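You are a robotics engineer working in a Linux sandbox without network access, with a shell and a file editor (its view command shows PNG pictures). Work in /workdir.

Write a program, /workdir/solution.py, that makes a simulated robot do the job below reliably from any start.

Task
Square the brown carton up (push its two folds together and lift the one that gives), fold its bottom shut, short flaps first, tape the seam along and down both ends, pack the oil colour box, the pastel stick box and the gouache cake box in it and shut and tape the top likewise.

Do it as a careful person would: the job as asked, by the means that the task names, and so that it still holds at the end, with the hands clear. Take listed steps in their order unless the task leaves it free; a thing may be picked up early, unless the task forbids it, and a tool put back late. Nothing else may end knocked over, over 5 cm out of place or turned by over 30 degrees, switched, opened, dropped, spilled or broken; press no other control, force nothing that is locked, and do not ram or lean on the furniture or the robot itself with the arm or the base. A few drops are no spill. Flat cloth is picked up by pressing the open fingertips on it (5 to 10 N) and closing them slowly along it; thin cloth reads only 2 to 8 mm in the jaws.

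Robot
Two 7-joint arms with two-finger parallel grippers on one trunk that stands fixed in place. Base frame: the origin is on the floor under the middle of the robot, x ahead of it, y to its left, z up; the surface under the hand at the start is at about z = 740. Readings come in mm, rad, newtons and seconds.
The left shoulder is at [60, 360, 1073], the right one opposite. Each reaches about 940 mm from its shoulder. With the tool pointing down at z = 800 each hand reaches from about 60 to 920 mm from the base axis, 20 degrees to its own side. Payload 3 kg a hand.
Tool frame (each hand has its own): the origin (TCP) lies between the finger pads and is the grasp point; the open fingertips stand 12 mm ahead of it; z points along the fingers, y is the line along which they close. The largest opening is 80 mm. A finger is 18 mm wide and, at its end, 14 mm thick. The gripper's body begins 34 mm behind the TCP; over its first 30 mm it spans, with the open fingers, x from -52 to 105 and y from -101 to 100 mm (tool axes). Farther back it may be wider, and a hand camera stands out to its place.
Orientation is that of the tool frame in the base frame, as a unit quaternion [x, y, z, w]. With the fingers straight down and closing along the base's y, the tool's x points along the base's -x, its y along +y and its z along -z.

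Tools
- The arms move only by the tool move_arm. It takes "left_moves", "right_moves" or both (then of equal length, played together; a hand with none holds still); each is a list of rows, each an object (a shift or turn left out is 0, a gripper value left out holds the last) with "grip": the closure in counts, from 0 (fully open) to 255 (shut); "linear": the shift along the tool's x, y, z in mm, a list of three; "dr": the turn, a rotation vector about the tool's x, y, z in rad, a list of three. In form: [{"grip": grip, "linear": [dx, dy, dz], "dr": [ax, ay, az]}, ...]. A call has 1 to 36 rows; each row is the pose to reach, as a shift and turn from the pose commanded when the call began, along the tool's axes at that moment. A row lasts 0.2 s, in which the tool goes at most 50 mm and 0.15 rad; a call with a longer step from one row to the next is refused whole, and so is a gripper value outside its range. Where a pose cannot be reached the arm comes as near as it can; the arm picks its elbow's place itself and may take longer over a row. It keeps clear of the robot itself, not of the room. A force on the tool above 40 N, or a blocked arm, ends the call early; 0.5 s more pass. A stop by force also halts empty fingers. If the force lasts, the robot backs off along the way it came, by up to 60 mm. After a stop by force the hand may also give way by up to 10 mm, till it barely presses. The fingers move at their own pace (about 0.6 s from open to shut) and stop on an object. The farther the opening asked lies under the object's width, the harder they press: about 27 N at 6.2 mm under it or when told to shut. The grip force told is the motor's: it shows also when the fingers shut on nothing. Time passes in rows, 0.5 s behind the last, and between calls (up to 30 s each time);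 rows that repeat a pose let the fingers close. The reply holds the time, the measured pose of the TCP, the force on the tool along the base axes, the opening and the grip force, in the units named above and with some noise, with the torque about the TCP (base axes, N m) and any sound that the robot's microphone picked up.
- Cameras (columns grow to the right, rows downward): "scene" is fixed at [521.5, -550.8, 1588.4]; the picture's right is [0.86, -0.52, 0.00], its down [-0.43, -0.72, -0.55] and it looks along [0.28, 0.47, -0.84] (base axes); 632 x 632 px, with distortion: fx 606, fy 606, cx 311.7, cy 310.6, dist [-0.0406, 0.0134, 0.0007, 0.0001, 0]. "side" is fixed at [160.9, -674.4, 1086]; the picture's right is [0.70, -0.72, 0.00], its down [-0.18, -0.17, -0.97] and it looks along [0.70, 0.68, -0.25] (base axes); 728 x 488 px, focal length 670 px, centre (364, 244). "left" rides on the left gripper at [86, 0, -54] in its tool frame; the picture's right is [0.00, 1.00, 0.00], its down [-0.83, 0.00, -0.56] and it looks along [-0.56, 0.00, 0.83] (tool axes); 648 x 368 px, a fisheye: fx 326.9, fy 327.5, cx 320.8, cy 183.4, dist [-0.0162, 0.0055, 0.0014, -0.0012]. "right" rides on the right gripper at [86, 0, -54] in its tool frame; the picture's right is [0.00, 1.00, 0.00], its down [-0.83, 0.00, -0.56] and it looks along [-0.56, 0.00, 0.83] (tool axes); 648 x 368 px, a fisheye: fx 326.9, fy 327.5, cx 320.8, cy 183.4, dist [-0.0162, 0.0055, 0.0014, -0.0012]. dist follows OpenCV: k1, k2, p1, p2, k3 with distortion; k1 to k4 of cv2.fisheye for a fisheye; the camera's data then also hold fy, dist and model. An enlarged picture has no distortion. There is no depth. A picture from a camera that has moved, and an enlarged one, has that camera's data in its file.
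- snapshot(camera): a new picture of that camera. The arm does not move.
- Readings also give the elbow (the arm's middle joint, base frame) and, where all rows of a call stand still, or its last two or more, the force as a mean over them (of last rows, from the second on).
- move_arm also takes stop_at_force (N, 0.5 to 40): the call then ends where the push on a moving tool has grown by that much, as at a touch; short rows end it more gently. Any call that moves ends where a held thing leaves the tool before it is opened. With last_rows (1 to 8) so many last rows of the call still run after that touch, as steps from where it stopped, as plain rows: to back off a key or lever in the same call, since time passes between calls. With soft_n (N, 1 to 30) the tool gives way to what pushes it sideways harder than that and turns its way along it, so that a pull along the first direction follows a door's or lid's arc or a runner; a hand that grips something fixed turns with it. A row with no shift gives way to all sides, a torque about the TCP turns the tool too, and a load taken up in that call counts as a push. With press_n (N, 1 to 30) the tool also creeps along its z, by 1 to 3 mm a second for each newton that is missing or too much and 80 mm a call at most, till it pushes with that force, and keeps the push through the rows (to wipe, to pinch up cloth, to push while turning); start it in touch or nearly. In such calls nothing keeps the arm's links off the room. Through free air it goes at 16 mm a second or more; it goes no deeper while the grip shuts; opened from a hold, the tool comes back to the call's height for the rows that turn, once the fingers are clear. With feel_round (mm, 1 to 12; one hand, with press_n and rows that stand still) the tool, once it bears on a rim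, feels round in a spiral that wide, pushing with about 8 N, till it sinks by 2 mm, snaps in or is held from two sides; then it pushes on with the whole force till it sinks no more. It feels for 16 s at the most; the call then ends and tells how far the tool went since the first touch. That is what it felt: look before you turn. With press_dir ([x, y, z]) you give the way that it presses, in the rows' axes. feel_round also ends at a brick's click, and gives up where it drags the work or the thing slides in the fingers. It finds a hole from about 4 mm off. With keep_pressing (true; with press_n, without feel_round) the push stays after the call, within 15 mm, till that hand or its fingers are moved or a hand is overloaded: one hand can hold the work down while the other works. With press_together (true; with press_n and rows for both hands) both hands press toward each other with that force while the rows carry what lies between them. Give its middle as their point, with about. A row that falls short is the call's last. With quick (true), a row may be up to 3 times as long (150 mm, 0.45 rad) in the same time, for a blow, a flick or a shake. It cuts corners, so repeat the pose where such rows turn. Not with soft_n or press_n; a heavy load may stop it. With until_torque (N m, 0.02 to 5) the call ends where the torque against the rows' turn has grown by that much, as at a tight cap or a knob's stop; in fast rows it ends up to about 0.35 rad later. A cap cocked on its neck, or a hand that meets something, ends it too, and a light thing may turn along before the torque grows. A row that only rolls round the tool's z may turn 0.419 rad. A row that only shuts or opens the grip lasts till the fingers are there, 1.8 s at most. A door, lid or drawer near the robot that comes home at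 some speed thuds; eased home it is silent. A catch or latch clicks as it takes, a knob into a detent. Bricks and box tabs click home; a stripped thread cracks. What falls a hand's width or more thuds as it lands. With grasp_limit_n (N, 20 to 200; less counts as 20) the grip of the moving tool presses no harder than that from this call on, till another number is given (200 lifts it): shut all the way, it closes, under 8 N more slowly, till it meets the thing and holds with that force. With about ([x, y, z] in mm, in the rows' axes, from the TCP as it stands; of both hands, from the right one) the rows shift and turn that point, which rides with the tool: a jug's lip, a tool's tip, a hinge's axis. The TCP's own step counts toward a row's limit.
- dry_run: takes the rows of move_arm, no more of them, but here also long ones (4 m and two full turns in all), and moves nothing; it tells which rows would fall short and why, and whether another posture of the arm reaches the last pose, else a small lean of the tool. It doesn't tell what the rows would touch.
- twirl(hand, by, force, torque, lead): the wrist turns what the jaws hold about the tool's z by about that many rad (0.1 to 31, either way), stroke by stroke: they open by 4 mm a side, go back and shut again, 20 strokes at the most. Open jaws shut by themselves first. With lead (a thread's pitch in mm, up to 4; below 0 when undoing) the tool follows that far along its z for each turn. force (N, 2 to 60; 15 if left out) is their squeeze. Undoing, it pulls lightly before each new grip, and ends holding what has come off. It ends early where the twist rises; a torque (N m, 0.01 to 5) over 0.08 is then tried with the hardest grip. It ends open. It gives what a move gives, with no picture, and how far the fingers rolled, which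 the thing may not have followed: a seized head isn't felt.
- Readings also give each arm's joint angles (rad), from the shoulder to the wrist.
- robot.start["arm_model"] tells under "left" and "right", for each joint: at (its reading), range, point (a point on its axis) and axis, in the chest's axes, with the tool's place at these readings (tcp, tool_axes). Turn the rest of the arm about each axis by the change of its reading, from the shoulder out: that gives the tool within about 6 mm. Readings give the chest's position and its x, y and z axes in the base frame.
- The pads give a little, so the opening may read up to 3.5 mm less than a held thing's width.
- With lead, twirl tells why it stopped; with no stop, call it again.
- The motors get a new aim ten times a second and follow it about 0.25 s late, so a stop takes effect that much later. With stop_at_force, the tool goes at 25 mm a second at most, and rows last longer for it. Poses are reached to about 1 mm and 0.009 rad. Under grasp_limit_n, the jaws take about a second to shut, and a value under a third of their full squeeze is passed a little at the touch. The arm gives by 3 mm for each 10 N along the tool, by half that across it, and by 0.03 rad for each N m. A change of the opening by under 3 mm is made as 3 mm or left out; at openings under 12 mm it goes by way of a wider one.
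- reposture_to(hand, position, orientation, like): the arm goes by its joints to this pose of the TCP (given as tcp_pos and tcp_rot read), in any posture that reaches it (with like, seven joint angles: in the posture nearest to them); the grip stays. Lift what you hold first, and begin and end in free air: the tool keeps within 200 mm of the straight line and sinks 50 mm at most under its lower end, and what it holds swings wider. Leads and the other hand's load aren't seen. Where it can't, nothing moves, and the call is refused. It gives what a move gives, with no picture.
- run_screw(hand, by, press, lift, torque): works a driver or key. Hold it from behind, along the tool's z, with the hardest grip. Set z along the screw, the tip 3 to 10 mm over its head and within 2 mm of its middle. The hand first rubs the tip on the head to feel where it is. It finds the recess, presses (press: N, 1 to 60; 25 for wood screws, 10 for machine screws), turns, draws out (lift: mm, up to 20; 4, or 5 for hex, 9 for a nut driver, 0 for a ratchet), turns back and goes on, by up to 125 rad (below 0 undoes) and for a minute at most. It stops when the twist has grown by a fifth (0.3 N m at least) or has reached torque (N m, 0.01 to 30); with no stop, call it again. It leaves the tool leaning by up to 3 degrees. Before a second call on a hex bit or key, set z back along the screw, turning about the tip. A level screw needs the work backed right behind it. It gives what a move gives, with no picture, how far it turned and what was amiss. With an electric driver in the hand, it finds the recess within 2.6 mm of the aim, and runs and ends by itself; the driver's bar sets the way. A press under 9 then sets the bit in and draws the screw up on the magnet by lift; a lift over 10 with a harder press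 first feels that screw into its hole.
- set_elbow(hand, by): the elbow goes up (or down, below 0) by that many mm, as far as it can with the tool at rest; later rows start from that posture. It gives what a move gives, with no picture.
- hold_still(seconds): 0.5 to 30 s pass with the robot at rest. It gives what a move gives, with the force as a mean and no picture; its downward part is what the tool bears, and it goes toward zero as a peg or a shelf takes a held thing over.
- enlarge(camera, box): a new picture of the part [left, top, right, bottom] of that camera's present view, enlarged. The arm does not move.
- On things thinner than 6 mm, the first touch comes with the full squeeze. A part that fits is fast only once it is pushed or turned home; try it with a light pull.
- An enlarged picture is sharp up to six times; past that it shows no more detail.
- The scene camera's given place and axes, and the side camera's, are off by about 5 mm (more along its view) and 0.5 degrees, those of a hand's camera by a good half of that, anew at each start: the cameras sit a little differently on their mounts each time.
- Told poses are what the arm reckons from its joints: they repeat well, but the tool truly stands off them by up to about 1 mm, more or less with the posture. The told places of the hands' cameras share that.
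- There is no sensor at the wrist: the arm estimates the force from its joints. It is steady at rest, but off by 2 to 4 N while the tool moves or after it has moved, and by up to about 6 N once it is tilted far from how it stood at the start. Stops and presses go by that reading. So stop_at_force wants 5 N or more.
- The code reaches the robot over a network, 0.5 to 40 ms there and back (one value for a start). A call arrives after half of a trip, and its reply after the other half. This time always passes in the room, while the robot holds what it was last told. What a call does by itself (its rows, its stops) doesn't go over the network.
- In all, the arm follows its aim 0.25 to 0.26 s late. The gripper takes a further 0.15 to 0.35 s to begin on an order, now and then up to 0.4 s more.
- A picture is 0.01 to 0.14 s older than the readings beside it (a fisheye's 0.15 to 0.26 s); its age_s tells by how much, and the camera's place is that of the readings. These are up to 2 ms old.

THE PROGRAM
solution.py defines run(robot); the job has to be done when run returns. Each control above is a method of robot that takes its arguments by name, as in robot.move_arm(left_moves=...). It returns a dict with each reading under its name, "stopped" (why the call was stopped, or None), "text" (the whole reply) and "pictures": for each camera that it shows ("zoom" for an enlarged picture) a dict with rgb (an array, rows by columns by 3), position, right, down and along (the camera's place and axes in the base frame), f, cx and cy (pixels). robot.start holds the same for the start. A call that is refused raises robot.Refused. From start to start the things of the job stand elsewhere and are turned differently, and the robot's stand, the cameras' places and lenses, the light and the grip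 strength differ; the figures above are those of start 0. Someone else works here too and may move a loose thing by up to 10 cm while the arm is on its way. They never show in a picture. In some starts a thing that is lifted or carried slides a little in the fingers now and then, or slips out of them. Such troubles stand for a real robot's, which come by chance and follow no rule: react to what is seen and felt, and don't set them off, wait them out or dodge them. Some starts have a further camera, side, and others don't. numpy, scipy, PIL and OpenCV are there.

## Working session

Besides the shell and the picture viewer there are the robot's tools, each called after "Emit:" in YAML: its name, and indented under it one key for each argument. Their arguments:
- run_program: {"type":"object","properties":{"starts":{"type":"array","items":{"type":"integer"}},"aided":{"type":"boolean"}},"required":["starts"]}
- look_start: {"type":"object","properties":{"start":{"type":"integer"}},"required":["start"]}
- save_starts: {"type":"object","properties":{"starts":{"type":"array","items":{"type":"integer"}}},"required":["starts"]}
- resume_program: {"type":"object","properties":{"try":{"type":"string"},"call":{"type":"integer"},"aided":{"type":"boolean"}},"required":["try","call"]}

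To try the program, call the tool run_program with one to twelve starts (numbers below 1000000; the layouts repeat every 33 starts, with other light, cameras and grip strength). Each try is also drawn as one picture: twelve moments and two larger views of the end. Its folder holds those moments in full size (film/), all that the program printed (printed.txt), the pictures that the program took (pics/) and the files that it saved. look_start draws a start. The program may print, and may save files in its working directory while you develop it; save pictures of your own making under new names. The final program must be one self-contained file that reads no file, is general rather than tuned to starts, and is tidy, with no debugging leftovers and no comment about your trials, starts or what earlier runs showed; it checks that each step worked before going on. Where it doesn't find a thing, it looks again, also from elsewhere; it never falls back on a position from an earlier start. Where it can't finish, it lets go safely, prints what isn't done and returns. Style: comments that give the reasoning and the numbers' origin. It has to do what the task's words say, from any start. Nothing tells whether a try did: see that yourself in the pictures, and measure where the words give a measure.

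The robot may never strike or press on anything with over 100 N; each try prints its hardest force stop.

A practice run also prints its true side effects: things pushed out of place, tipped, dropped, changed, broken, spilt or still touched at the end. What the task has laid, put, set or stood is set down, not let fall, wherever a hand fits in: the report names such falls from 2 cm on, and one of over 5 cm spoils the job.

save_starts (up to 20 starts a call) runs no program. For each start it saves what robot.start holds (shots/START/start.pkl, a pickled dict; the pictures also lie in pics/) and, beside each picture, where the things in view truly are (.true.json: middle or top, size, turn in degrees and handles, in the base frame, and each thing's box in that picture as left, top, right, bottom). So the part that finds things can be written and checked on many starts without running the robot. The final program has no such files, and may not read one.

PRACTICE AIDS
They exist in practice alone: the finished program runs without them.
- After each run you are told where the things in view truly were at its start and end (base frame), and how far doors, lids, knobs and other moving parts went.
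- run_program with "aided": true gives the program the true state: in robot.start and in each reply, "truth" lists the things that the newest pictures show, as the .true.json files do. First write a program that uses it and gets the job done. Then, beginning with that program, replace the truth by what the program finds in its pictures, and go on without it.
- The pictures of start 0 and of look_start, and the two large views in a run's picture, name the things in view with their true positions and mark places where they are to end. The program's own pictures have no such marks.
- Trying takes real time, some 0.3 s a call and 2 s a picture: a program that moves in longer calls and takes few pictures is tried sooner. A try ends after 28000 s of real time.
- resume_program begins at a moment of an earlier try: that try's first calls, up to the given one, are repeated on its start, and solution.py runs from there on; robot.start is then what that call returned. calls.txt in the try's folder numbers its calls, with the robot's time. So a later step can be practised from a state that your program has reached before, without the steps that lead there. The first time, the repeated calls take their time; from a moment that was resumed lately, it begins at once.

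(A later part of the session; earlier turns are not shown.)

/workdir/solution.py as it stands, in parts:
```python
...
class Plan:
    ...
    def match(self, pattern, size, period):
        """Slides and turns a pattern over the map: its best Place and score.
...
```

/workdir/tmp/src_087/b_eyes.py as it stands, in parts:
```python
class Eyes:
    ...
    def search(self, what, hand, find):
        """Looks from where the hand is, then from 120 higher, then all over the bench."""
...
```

```bash
cd /workdir; ls runs/088_start448; cat dev/lg; f=$(ls runs/088_start448/log* | head -1); n=$(grep -n "^880.2" $f | cut -d: -f1); sed -n "$((n-22)),$((n+3))p" $f | cut -c1-190
```

```text
calls.txt
film
film.png
log.txt
obs
pics
printed.txt
solution.py
#!/bin/bash
# lg run[:start] [grep pattern] [tail n] [width]
cd /workdir; r=${1%%:*}; s=; [[ $1 == *:* ]] && s=start${1##*:}; d=$(ls -d runs/${r}_${s}* | tail -1); grep -E "${2:-.}" $d/log.txt | tail -${3:-30} | sed 's/  */ /g; s/\[ /[/g; s/ \]/]/g' | cut -c1-${4:-260}
841.9 slide:1362 L[682.3  68.1 995.5]F[ 1.6 -2.6 -0.1]o80.0g0m75 R[ 657.5 -166.6  995.1]F[-0.7  1.  -2.8]o80.0g0m62 C[ 667 -128  790] y174.0 t90 phi87 b 90 90 90 90 t 59 57 -4 -3 
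842.8 slide:1365 L[681.8  67.2 950.4]F[ 0.1 -2.8 -0.6]o80.0g0m72 R[ 656.9 -168.3  949.9]F[ 0.8  1.9 -2.7]o80.0g0m60 C[ 667 -128  790] y174.0 t90 phi87 b 90 90 90 90 t 59 57 -4 -3 
845.1 slide:1366 L[682.   67.  906.1]F[ 1.1 -2.3 -0.3]o80.0g0m68 R[ 656.9 -168.1  904.7]F[-0.2  2.1 -2.1]o80.0g0m60 C[ 667 -128  790] y174.0 t90 phi87 b 90 90 90 90 t 59 57 -4 -3 
847.1 slide:1368 L[680.2  36.8 906.3]F[ 3.4 12.7  0.9]o80.0g0m67 R[ 662.2 -138.   905.6]F[ -1.8 -14.2  -3.3]o80.0g0m62 C[ 664 -127  790] y174.0 t90 phi89 b 90 90 90 90 t 59 57 3 3 
847.8 slide:1371 L[684.9  35.4 906.5]F[ 2.9 13.9  1.7]o80.0g0m66 R[ 666.4 -138.1  905.5]F[ -2.5 -11.5  -2.1]o80.0g0m63 C[ 664 -127  790] y174.0 t90 phi89 b 90 90 90 90 t 59 57 4 4 
849.2 slide:1372 L[685.   53.1 905.6]F[ 0.6 -2.9 -0.3]o80.0g0m67 R[ 662.6 -158.1  906. ]F[-0.2  2.9 -3.1]o80.0g0m61 C[ 664 -128  790] y174.0 t90 phi89 b 90 90 90 90 t 59 57 -4 -3 
850.9 slide:1373 L[685.7  64.  976.3]F[ 1.5 -1.7 -1. ]o80.0g0m73 R[ 661.7 -168.2  975.2]F[-0.7  1.7 -3.5]o80.0g0m62 C[ 664 -128  790] y174.0 t90 phi89 b 90 90 90 90 t 59 57 -4 -3 
852.8 hover:877 L[ 638.7   92.8 1094.1]F[ 0.  -0.6  0.1]o80.0g0m81 R[ 609.7 -186.5 1093.2]F[ 0.4  1.3 -1.7]o80.0g0m66 C[ 664 -128  790] y174.0 t90 phi89 b 90 90 90 90 t 59 57 -4 -3 
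853.9 shoot:803 L[ 638.8   92.7 1093.8]F[-0.2 -0.6  0.1]o80.0g0m81 R[ 609.8 -186.6 1092.8]F[ 0.4  1.3 -1.8]o80.0g0m66 C[ 664 -128  790] y174.0 t90 phi89 b 90 90 90 90 t 59 57 -4 -3 
  # 48 standing[2] [668.8 -50.2  -5.7   0.9  62.4  56.5   1.1  -3.9] ERR [-2.2  0.8  0.3  0.   3.7 -0.8  4.2  0.3]
  # == centre at t=853.9
856.9 make_way:1301 R[ 592.6 -303.9 1037. ]F[ 0.1  1.3 -1. ]o80.0g0m52 C[ 664 -128  790] y174.0 t90 phi89 b 90 nan 90 90 t 59 57 -4 -3 
858.6 fold_long_flaps:1443 L[673.7 -18.4 958.3]F[ 1.2  1.7 -0.5]o80.0g0m64 C[ 664 -128  790] y174.0 t90 phi89 b 90 90 90 90 t 59 57 -4 -3 
859.6 fold_long_flaps:1445 L[674.7 -16.9 900.2]F[ 0.9 -0.5  0.5]o80.0g0m60 C[ 664 -128  790] y174.0 t90 phi89 b 90 90 90 90 t 59 57 -4 -3 
861.3 fold_long_flaps:1446 L[672.7 -17.2 848. ]F[0.2 0.6 2.9]o80.0g0m56 C[ 664 -127  790] y174.0 t90 phi89 b 90 90 90 90 t 90 90 -4 -3 
863.2 fold_long_flaps:1447 R[ 730.3 -140.6  983.7]F[-2.2  0.9 -2.2]o2.2g0m68 C[ 664 -127  790] y174.0 t90 phi89 b 90 90 90 90 t 90 90 -4 -3 
864.1 fold_long_flaps:1447 R[ 730.1 -139.3  934.3]F[-2.   2.3 -2.1]o2.2g0m64 C[ 664 -127  790] y174.0 t90 phi89 b 90 90 90 90 t 90 90 -4 -3 
867.3 fold_long_flaps:1447 R[735.4 -93.9 906.7]F[ 1.8  1.1 -1.6]o2.2g0m59 C[ 664 -128  790] y174.0 t90 phi89 b 90 90 90 90 t 90 90 -4 -3 
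869.8 fold_long_flaps:1449 L[680.2  68.3 987.9]F[ 0.6 -0.4  1.1]o80.0g0m73 C[ 664 -128  790] y174.0 t90 phi89 b 90 90 90 90 t 59 57 -4 -3 
873.3 fold_long_flaps:1450 R[739.9 -72.1 860.6]F[-2.7  1.4 24. ]o2.6g0m53 C[ 664 -128  790] y174.0 t90 phi89 b 90 90 90 90 t 59 80 -4 -5 
875.8 fold_long_flaps:1451 L[678.   43.8 982.7]F[ 1.2 -3.3 -0.6]o2.6g0m73 C[ 664 -128  790] y174.0 t90 phi89 b 90 90 90 90 t 59 80 -4 -5 
876.7 fold_long_flaps:1451 L[677.4  40.6 935.6]F[ 1.2 -2.9 -0.5]o2.6g0m69 C[ 664 -128  790] y174.0 t90 phi89 b 90 90 90 90 t 59 80 -4 -5 
880.2 fold_long_flaps:1451 L[678.    4.4 923.6]F[0.4 0.2 2.8]o2.6g0m66 C[ 668 -148  790] y177.0 t90 phi92 b 90 90 90 90 t 59 80 7 -1  stopped in row 15 (left hand): the force on the tool pas
  #     ~~~~~~~^^^^^^^^^^^^^^^^^^^^^^^^^^^^^^^^^^^^^^^^^^^^^^^^^^^^^^^^^^^^^^^^^^^^^^^^^^^^^^^^^^^^^
  File "solution.py", line 216, in go
    return self.move({hand: way}, **options)
```

```bash
cd /workdir; cat > dev/cf.py <<'E'
import glob,re,sys,numpy as np
rows=[]
for r in sys.argv[1:]:
    for d in sorted(glob.glob(f'runs/{r}_start*')):
        L=open(d+'/log.txt').read().split('\n'); last=None; k=0
        for l in L:
            m=re.search(r'standing\[\d\] \[(.*?)\] ERR \[(.*?)\]',l)
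            if m: last=(np.array(m[1].split(),float),np.array(m[2].split(),float))
            if '== centre' in l and last is not None:
                e,er=last; k+=1
                rows.append((d[5:],k,e[6],e[7],e[6]-er[6],e[7]-er[7],er[0],er[1],er[2]))
for k in (1,2,3):
    a=np.array([r[2:] for r in rows if r[1]==k])
    print(k,len(a)); print(' mean',a.mean(0).round(1)); print(' sd  ',a.std(0).round(1)); print(' min ',a.min(0).round(1)); print(' max ',a.max(0).round(1))
    # horizontal miss of the edge (inward positive)
    print(' edge err right',np.sort(((a[:,0]-a[:,2])*1.31+a[:,5]+a[:,6]*70*np.pi/180).round(1)))
    print(' edge err left',np.sort(((a[:,1]-a[:,3])*1.31-a[:,5]).round(1)))
E
python3 dev/cf.py 075 076 083 088; cat src/b_eyes.py
```

```text
1 46
 mean [-0.1  1.   0.8 -0.1 -0.8  0.9 -0.1]
 sd   [0.9 0.9 0.1 0.5 1.  0.8 0.4]
 min  [-2.1 -0.5  0.7 -1.3 -3.1 -0.8 -1. ]
 max  [1.4 3.4 1.3 1.3 0.7 3.  1. ]
 edge err right [-3.5 -3.  -2.3 -2.3 -1.9 -1.7 -1.7 -1.3 -1.3 -1.2 -1.2 -1.1 -1.1 -1.1
 -1.  -1.  -0.9 -0.9 -0.8 -0.7 -0.5 -0.4 -0.4 -0.4 -0.3 -0.3 -0.3  0.
  0.1  0.2  0.3  0.3  0.3  0.5  0.6  0.7  0.7  0.8  0.8  0.9  1.   1.1
  1.2  1.3  1.4  1.7]
 edge err left [-2.5 -2.1 -1.1 -1.  -0.9 -0.9 -0.7 -0.6 -0.6 -0.2 -0.  -0.  -0.   0.2
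  0.2  0.3  0.3  0.4  0.4  0.6  0.9  0.9  0.9  0.9  1.   1.   1.   1.1
  1.1  1.1  1.1  1.2  1.2  1.2  1.2  1.2  1.3  1.3  1.5  1.6  1.6  1.7
  1.9  2.3  2.7  2.7]
2 40
 mean [-3.6 -2.8 -3.7 -3.7 -0.2  0.4  0.1]
 sd   [1.6 1.3 0.8 0.8 0.8 0.7 0.3]
 min  [-8.9 -5.8 -5.3 -5.9 -1.9 -1.4 -1.1]
 max  [ 1.1 -0.7 -1.8 -2.2  1.3  2.2  0.6]
 edge err right [-4.1 -2.8 -1.6 -1.3 -1.  -0.8 -0.5 -0.5 -0.4 -0.3 -0.3 -0.2 -0.1 -0.
  0.1  0.1  0.2  0.2  0.2  0.4  0.5  0.5  0.6  1.   1.   1.1  1.2  1.3
  1.4  1.5  1.5  1.5  1.6  1.9  2.5  2.9  2.9  3.4  3.7  6. ]
 edge err left [-3.4 -1.8 -1.8 -1.7 -1.2 -0.6 -0.4 -0.4 -0.4 -0.2 -0.1  0.1  0.2  0.4
  0.5  0.5  0.6  0.6  1.   1.2  1.4  1.4  1.5  1.5  1.5  1.6  1.7  1.7
  1.8  1.8  1.8  1.9  1.9  1.9  2.1  2.2  2.2  2.5  2.6  3.1]
3 40
 mean [-3.9 -3.1 -3.7 -3.6 -0.8  0.4  0. ]
 sd   [1.3 1.4 0.8 0.8 1.1 0.7 0.3]
 min  [-6.4 -5.4 -5.2 -5.6 -2.9 -1.  -0.6]
 max  [ 1.1 -0.7 -1.8 -2.2  0.9  2.8  0.7]
 edge err right [-3.  -2.7 -2.6 -1.7 -1.7 -1.7 -1.6 -1.3 -1.2 -0.7 -0.7 -0.7 -0.6 -0.6
 -0.5 -0.4 -0.2 -0.1 -0.1 -0.1  0.  -0.   0.1  0.2  0.3  0.4  0.7  0.7
  1.1  1.3  1.5  1.7  1.7  1.7  2.   2.2  2.2  2.3  3.3  6.7]
 edge err left [-3.6 -2.5 -2.2 -2.2 -2.1 -1.7 -1.6 -1.4 -1.3 -1.  -0.9 -0.8 -0.8 -0.7
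 -0.6 -0.5 -0.5 -0.4  0.3  0.3  0.4  0.6  0.6  0.7  1.   1.   1.2  1.3
  1.5  1.6  1.6  1.7  1.7  1.8  2.   2.6  2.7  2.7  2.9  3.3]


class Eyes:
    """Takes the hands' cameras to where they see well, and finds things in their pictures."""
    BENCH = (vec(720, -50), (300, 720))       # middle and reach of all that the arms can get at
    VANTAGES = ((0, 0), (40, 20), (60, -30))  # how much higher and farther out a look at the carton is tried again
    SUPPORTED = 0.44                          # a shape in its right place has over 0.6, in a wrong one under 0.3

    def __init__(self, robot, arms):
        self.robot, self.arms = robot, arms
        self.cameras = {hand: Camera() for hand in HANDS}

    def shoot(self, *hands):
        self.arms.rest()                      # a picture is up to 0.26 s old, and the arm lags by as much
        return [View(self.robot.snapshot(camera=hand)['pictures'][hand], self.arms.opening(hand), self.cameras[hand])
                for hand in hands]

    def overview(self, hands=HANDS, shift=0.0):
        """Three views of the bench for each hand, from above the tallest thing on it and turned three ways."""
        arms, views = self.arms, []
        arms.move({hand: [(arms.aim[hand][0] * vec(1, 1, 0) + 1120 * UP, None)] for hand in hands})
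        for x, y, z, yaw in ((520, 170, 1100, 55), (470, 320, 1180, 0), (640, 170, 1080, -90)):
            arms.travel_together({hand: (vec(x + shift, -90 + OUTWARD[hand] * y, z + abs(shift)), OUTWARD[hand] * yaw, 0)
                                  for hand in hands}, opening=80)
            views += self.shoot(*hands)
        arms.park(*hands)
        return views

    def survey(self):
        """The bench's front edge and left end, the flat carton, the gun and the boxes."""
        for shift in (0, 40, -40):
            views = self.overview(shift=shift)
            for camera in self.cameras.values():
                camera.cast = learn_cast([view for view in views if view.camera is camera])
            flat, gun = find_flat(views), find_gun(views, *self.BENCH)
            boxes = {name: find_box(views, name, *self.BENCH) for name in BOXES}
            if flat is not None and gun and all(boxes.values()):
                calibrate(views, flat, gun, boxes)
                return *find_rims(views), self.middle_of(flat), gun, boxes
        raise Trouble('not all things were found on the bench')

    def search(self, what, hand, find):
        """Looks from where the hand is, then from 120 higher, then all over the bench."""
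        found = find(self.shoot(hand), False)
        if found is None:
            self.arms.shift(hand, vec(-40, 0, 120), opening=80)
            found = find(self.shoot(hand), False)
        for hands, shift in (([hand], 0), (HANDS, 40)):
            if found is None:
                found = find(self.overview(hands, shift), True)
        if found is None:
            raise Trouble(f'the {what} is not to be seen')
        return found

    def box(self, name, guess, hand='left'):
        return self.search(name, hand, lambda views, anywhere: find_box(
            views, name, *(self.BENCH if anywhere else (guess.origin, (220, 220)))))

    def gun(self, guess):
        """The gun where it lies on its plate under the right hand; None if it does not."""
        return find_gun(self.shoot('right'), guess.origin, (320, 320))

    def fallen_gun(self, guess):
        """The Place of the gun's roll and the gun's turn within that, from two views above where it seems to be."""
        for shift in (0, 40, -40, 0, 40):
            views, way = [], (guess.origin - SHOULDER['right']) * vec(1, 1, 0)
            ray = Place(SHOULDER['right'], bearing(way))
            for side in (-1, 1):
                self.arms.travel('right', ray.at(np.clip(np.linalg.norm(way) - 130 + shift, 400, 740), 80 * side + shift, 20),
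                                 ray.yaw - 25 * side, opening=80)
                views += self.shoot('right')
            roll, rest, score = find_fallen_gun(views, spot_gun(views, guess.origin, (330, 330)))
            if score > 0.38 and roll.is_near(guess, 110, 360):
                return roll, rest
            guess = roll if score > 0.38 else spot_gun(self.overview(shift=shift), *self.BENCH)[0]
        raise Trouble('the tape gun is not to be seen')

    @staticmethod
    def middle_of(flat):
        return Place(as_place(flat, TABLE).at(0, -WIDTH / 2), flat[2])

    def flat(self, guess):
        self.arms.travel('right', guess.origin + vec(-130, 0, 340), 0, opening=80)
        return self.middle_of(self.search('flat carton', 'right', lambda views, _: find_flat(views)))

    def hover(self, place, height, hands=HANDS, shift=0.0):
        """From the two sides, and with the cameras outward, each hand sees the whole carton and not the other hand."""
        self.arms.travel_together({hand: (place.at(shift - 50, OUTWARD[hand] * 140) * vec(1, 1, 0) + height * UP,
                                          place.yaw - 90 * OUTWARD[hand], 0) for hand in hands}, opening=80)
        return self.shoot(*hands)

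    def lying(self, guess):
        """The sleeve's lower wall, and the angle to which it is open."""
        for higher, shift in self.VANTAGES:
            views = self.hover(Place(guess.at(0, 30), guess.yaw), 1120 + higher, HANDS, shift)
            values = find_sleeve(views, np.r_[as_values(guess), 70])
            if support(views, sleeve_shape(values)) > self.SUPPORTED:
                return as_place(values, TABLE), values[3]
        raise Trouble('the carton does not lie as it should')

    def standing(self, guess, hands=HANDS):
        for higher, shift in self.VANTAGES:
            views = self.hover(guess, guess.origin[2] + 255 + higher, hands, shift)
            carton, score = find_standing(views, guess)
            if score > self.SUPPORTED and np.linalg.norm(carton.origin - guess.origin) < 60:
                return carton
            if score > self.SUPPORTED:
                guess = carton
        raise Trouble('the carton does not stand as it should')

    def taped(self, carton):
        """Whether tape lies 45 down the near end, all along the seam, and 45 down the far end."""
        seam = [(x, CARD / 2) for x in range(-100, 101, 20)]
        along, tails = np.zeros(len(seam), bool), []
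        for end, x, z, yaw, lean in ((-1, -140, 110, 0, 0), (1, 115, 65, 180, 8)):       # the far end is just in reach
            self.arms.travel('right', carton.at(x, 0, z), carton.yaw + yaw, lean, opening=80)
            view, = self.shoot('right')
            along |= shows_tape(view, carton, seam)
            tails.append(shows_tape(view, carton, [(end * (END + CARD / 2), -z) for z in (15, 30, 45)]).all())
        return tails[0], along.all(), tails[1]

    def packed(self, name, carton, floor):
        """Where the box lies in the carton, seen by the left hand as it comes up out of it; None if it is not there."""
        return find_box(self.shoot('left'), name, carton.origin, (160, 160), floor)
```

```bash
cd /workdir; cat > dev/cf2.py <<'E'
import glob,re,sys,numpy as np
out={}
for r in sys.argv[1:]:
    for d in sorted(glob.glob(f'runs/{r}_start*')):
        src=open(d+'/solution.py').read().split('\n')
        L=open(d+'/log.txt').read().split('\n'); prev=None; first=None
        for l in L+['0 x:0 ']:
            m=re.match(r'[\d.]+ (\w+):(\d+) ',l)
            if not m: continue
            key=(m[1],int(m[2]))
            if prev and prev[0]!=key and prev[0][0]=='fold_long_flaps':
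                text=src[prev[0][1]-1].strip()[:30]
                if text.startswith(('take_up','lead')):
                    f=lambda s: np.array(re.search(r'F\[(.*?)\]',s)[1].split(),float)
                    out.setdefault(text,[]).append((round(f(prev[1])[2]-f(first)[2],1),d[5:],prev[1].split(' t ')[-1][:14]))
            if not prev or prev[0]!=key: first=l
            prev=(key,l)
for k,v in out.items():
    v.sort(); print(k,len(v)); print('  ',v[:9]); print('  ',[x[0] for x in v[9::6]],v[-3:])
E
python3 dev/cf2.py 076 083 088
```

```text
take_up('right', right, 40) 73
   [(np.float64(-1.3), '088_start448', '91 90 -1 -3 '), (np.float64(0.6), '088_start448', '90 90 -4 -3 '), (np.float64(1.0), '088_start448', '90 90 -2 -3 '), (np.float64(1.1), '088_start448', '91 91 -3 -3 '), (np.float64(1.5), '083_start255', '89 89 -4 37 '), (np.float64(1.5), '088_start429', '91 91 -4 39 '), (np.float64(1.6), '088_start448', '90 90 -2 -3 '), (np.float64(1.7), '083_start410', '91 91 39 -4 '), (np.float64(1.9), '076_start233', '91 91 -4 38')]
   [np.float64(1.9), np.float64(3.5), np.float64(3.9), np.float64(4.8), np.float64(5.1), np.float64(5.8), np.float64(6.1), np.float64(6.5), np.float64(6.8), np.float64(7.1), np.float64(8.6)] [(np.float64(8.8), '088_start459', '-0 0 1 1 '), (np.float64(9.2), '076_start240', '0 0 1 1'), (np.float64(9.6), '088_start455', 'nan 0 1 1 ')]
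lead('right', max(right, 40),  73
   [(np.float64(0.0), '076_start233', '0 0 2 0'), (np.float64(0.0), '076_start233', '90 90 -4 90'), (np.float64(0.0), '076_start240', '0 0 3 0'), (np.float64(0.0), '076_start240', '90 90 90 -4'), (np.float64(0.0), '076_start250', '0 0 2 0'), (np.float64(0.0), '076_start252', '0 0 2 0'), (np.float64(0.0), '076_start252', '90 90 90 -3'), (np.float64(0.0), '076_start253', '0 0 3 0'), (np.float64(0.0), '076_start255', '0 0 2 0')]
   [np.float64(0.0), np.float64(0.0), np.float64(0.0), np.float64(0.0), np.float64(0.0), np.float64(0.0), np.float64(0.0), np.float64(0.0), np.float64(0.0), np.float64(0.0), np.float64(0.0)] [(np.float64(0.0), '088_start456', 'nan 0 3 0 '), (np.float64(0.0), '088_start459', '-0 0 2 0 '), (np.float64(0.0), '088_start459', '90 90 90 -4 ')]
take_up('left', left, 60)      73
   [(np.float64(1.1), '083_start255', '90 90 -5 90 '), (np.float64(2.3), '088_start448', '59 80 6 -1  st'), (np.float64(3.4), '088_start448', '59 80 7 -1  st'), (np.float64(3.6), '088_start448', '59 80 6 -2  st'), (np.float64(3.8), '083_start263', '90 90 59 90 '), (np.float64(4.0), '088_start448', '59 80 6 -1  st'), (np.float64(4.1), '088_start456', '90 90 90 59 '), (np.float64(4.2), '076_start262', '90 90 59 90'), (np.float64(4.4), '083_start414', '90 90 90 60 ')]
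   [np.float64(4.4), np.float64(5.0), np.float64(5.7), np.float64(6.1), np.float64(6.5), np.float64(6.7), np.float64(6.9), np.float64(7.0), np.float64(7.3), np.float64(8.1), np.float64(8.6)] [(np.float64(8.6), '083_start263', 'nan 0 2 -0 '), (np.float64(8.6), '088_start453', '90 90 90 60 '), (np.float64(8.9), '088_start435', '-0 0 2 -0 ')]
lead('left', max(left, 60), 88 67
   [(np.float64(0.0), '076_start233', '0 0 0 2'), (np.float64(0.0), '076_start233', '90 90 90 52'), (np.float64(0.0), '076_start240', '0 0 1 2'), (np.float64(0.0), '076_start240', '90 90 52 90'), (np.float64(0.0), '076_start250', '0 0 1 2'), (np.float64(0.0), '076_start252', '0 0 0 2'), (np.float64(0.0), '076_start252', '90 90 52 90'), (np.float64(0.0), '076_start253', '0 0 1 1'), (np.float64(0.0), '076_start255', '0 0 0 2')]
   [np.float64(0.0), np.float64(0.0), np.float64(0.0), np.float64(0.0), np.float64(0.0), np.float64(0.0), np.float64(0.0), np.float64(0.0), np.float64(0.0), np.float64(0.0)] [(np.float64(0.0), '088_start456', 'nan 0 1 2 '), (np.float64(0.0), '088_start459', '-0 0 1 2 '), (np.float64(0.0), '088_start459', '90 90 52 90 ')]
```

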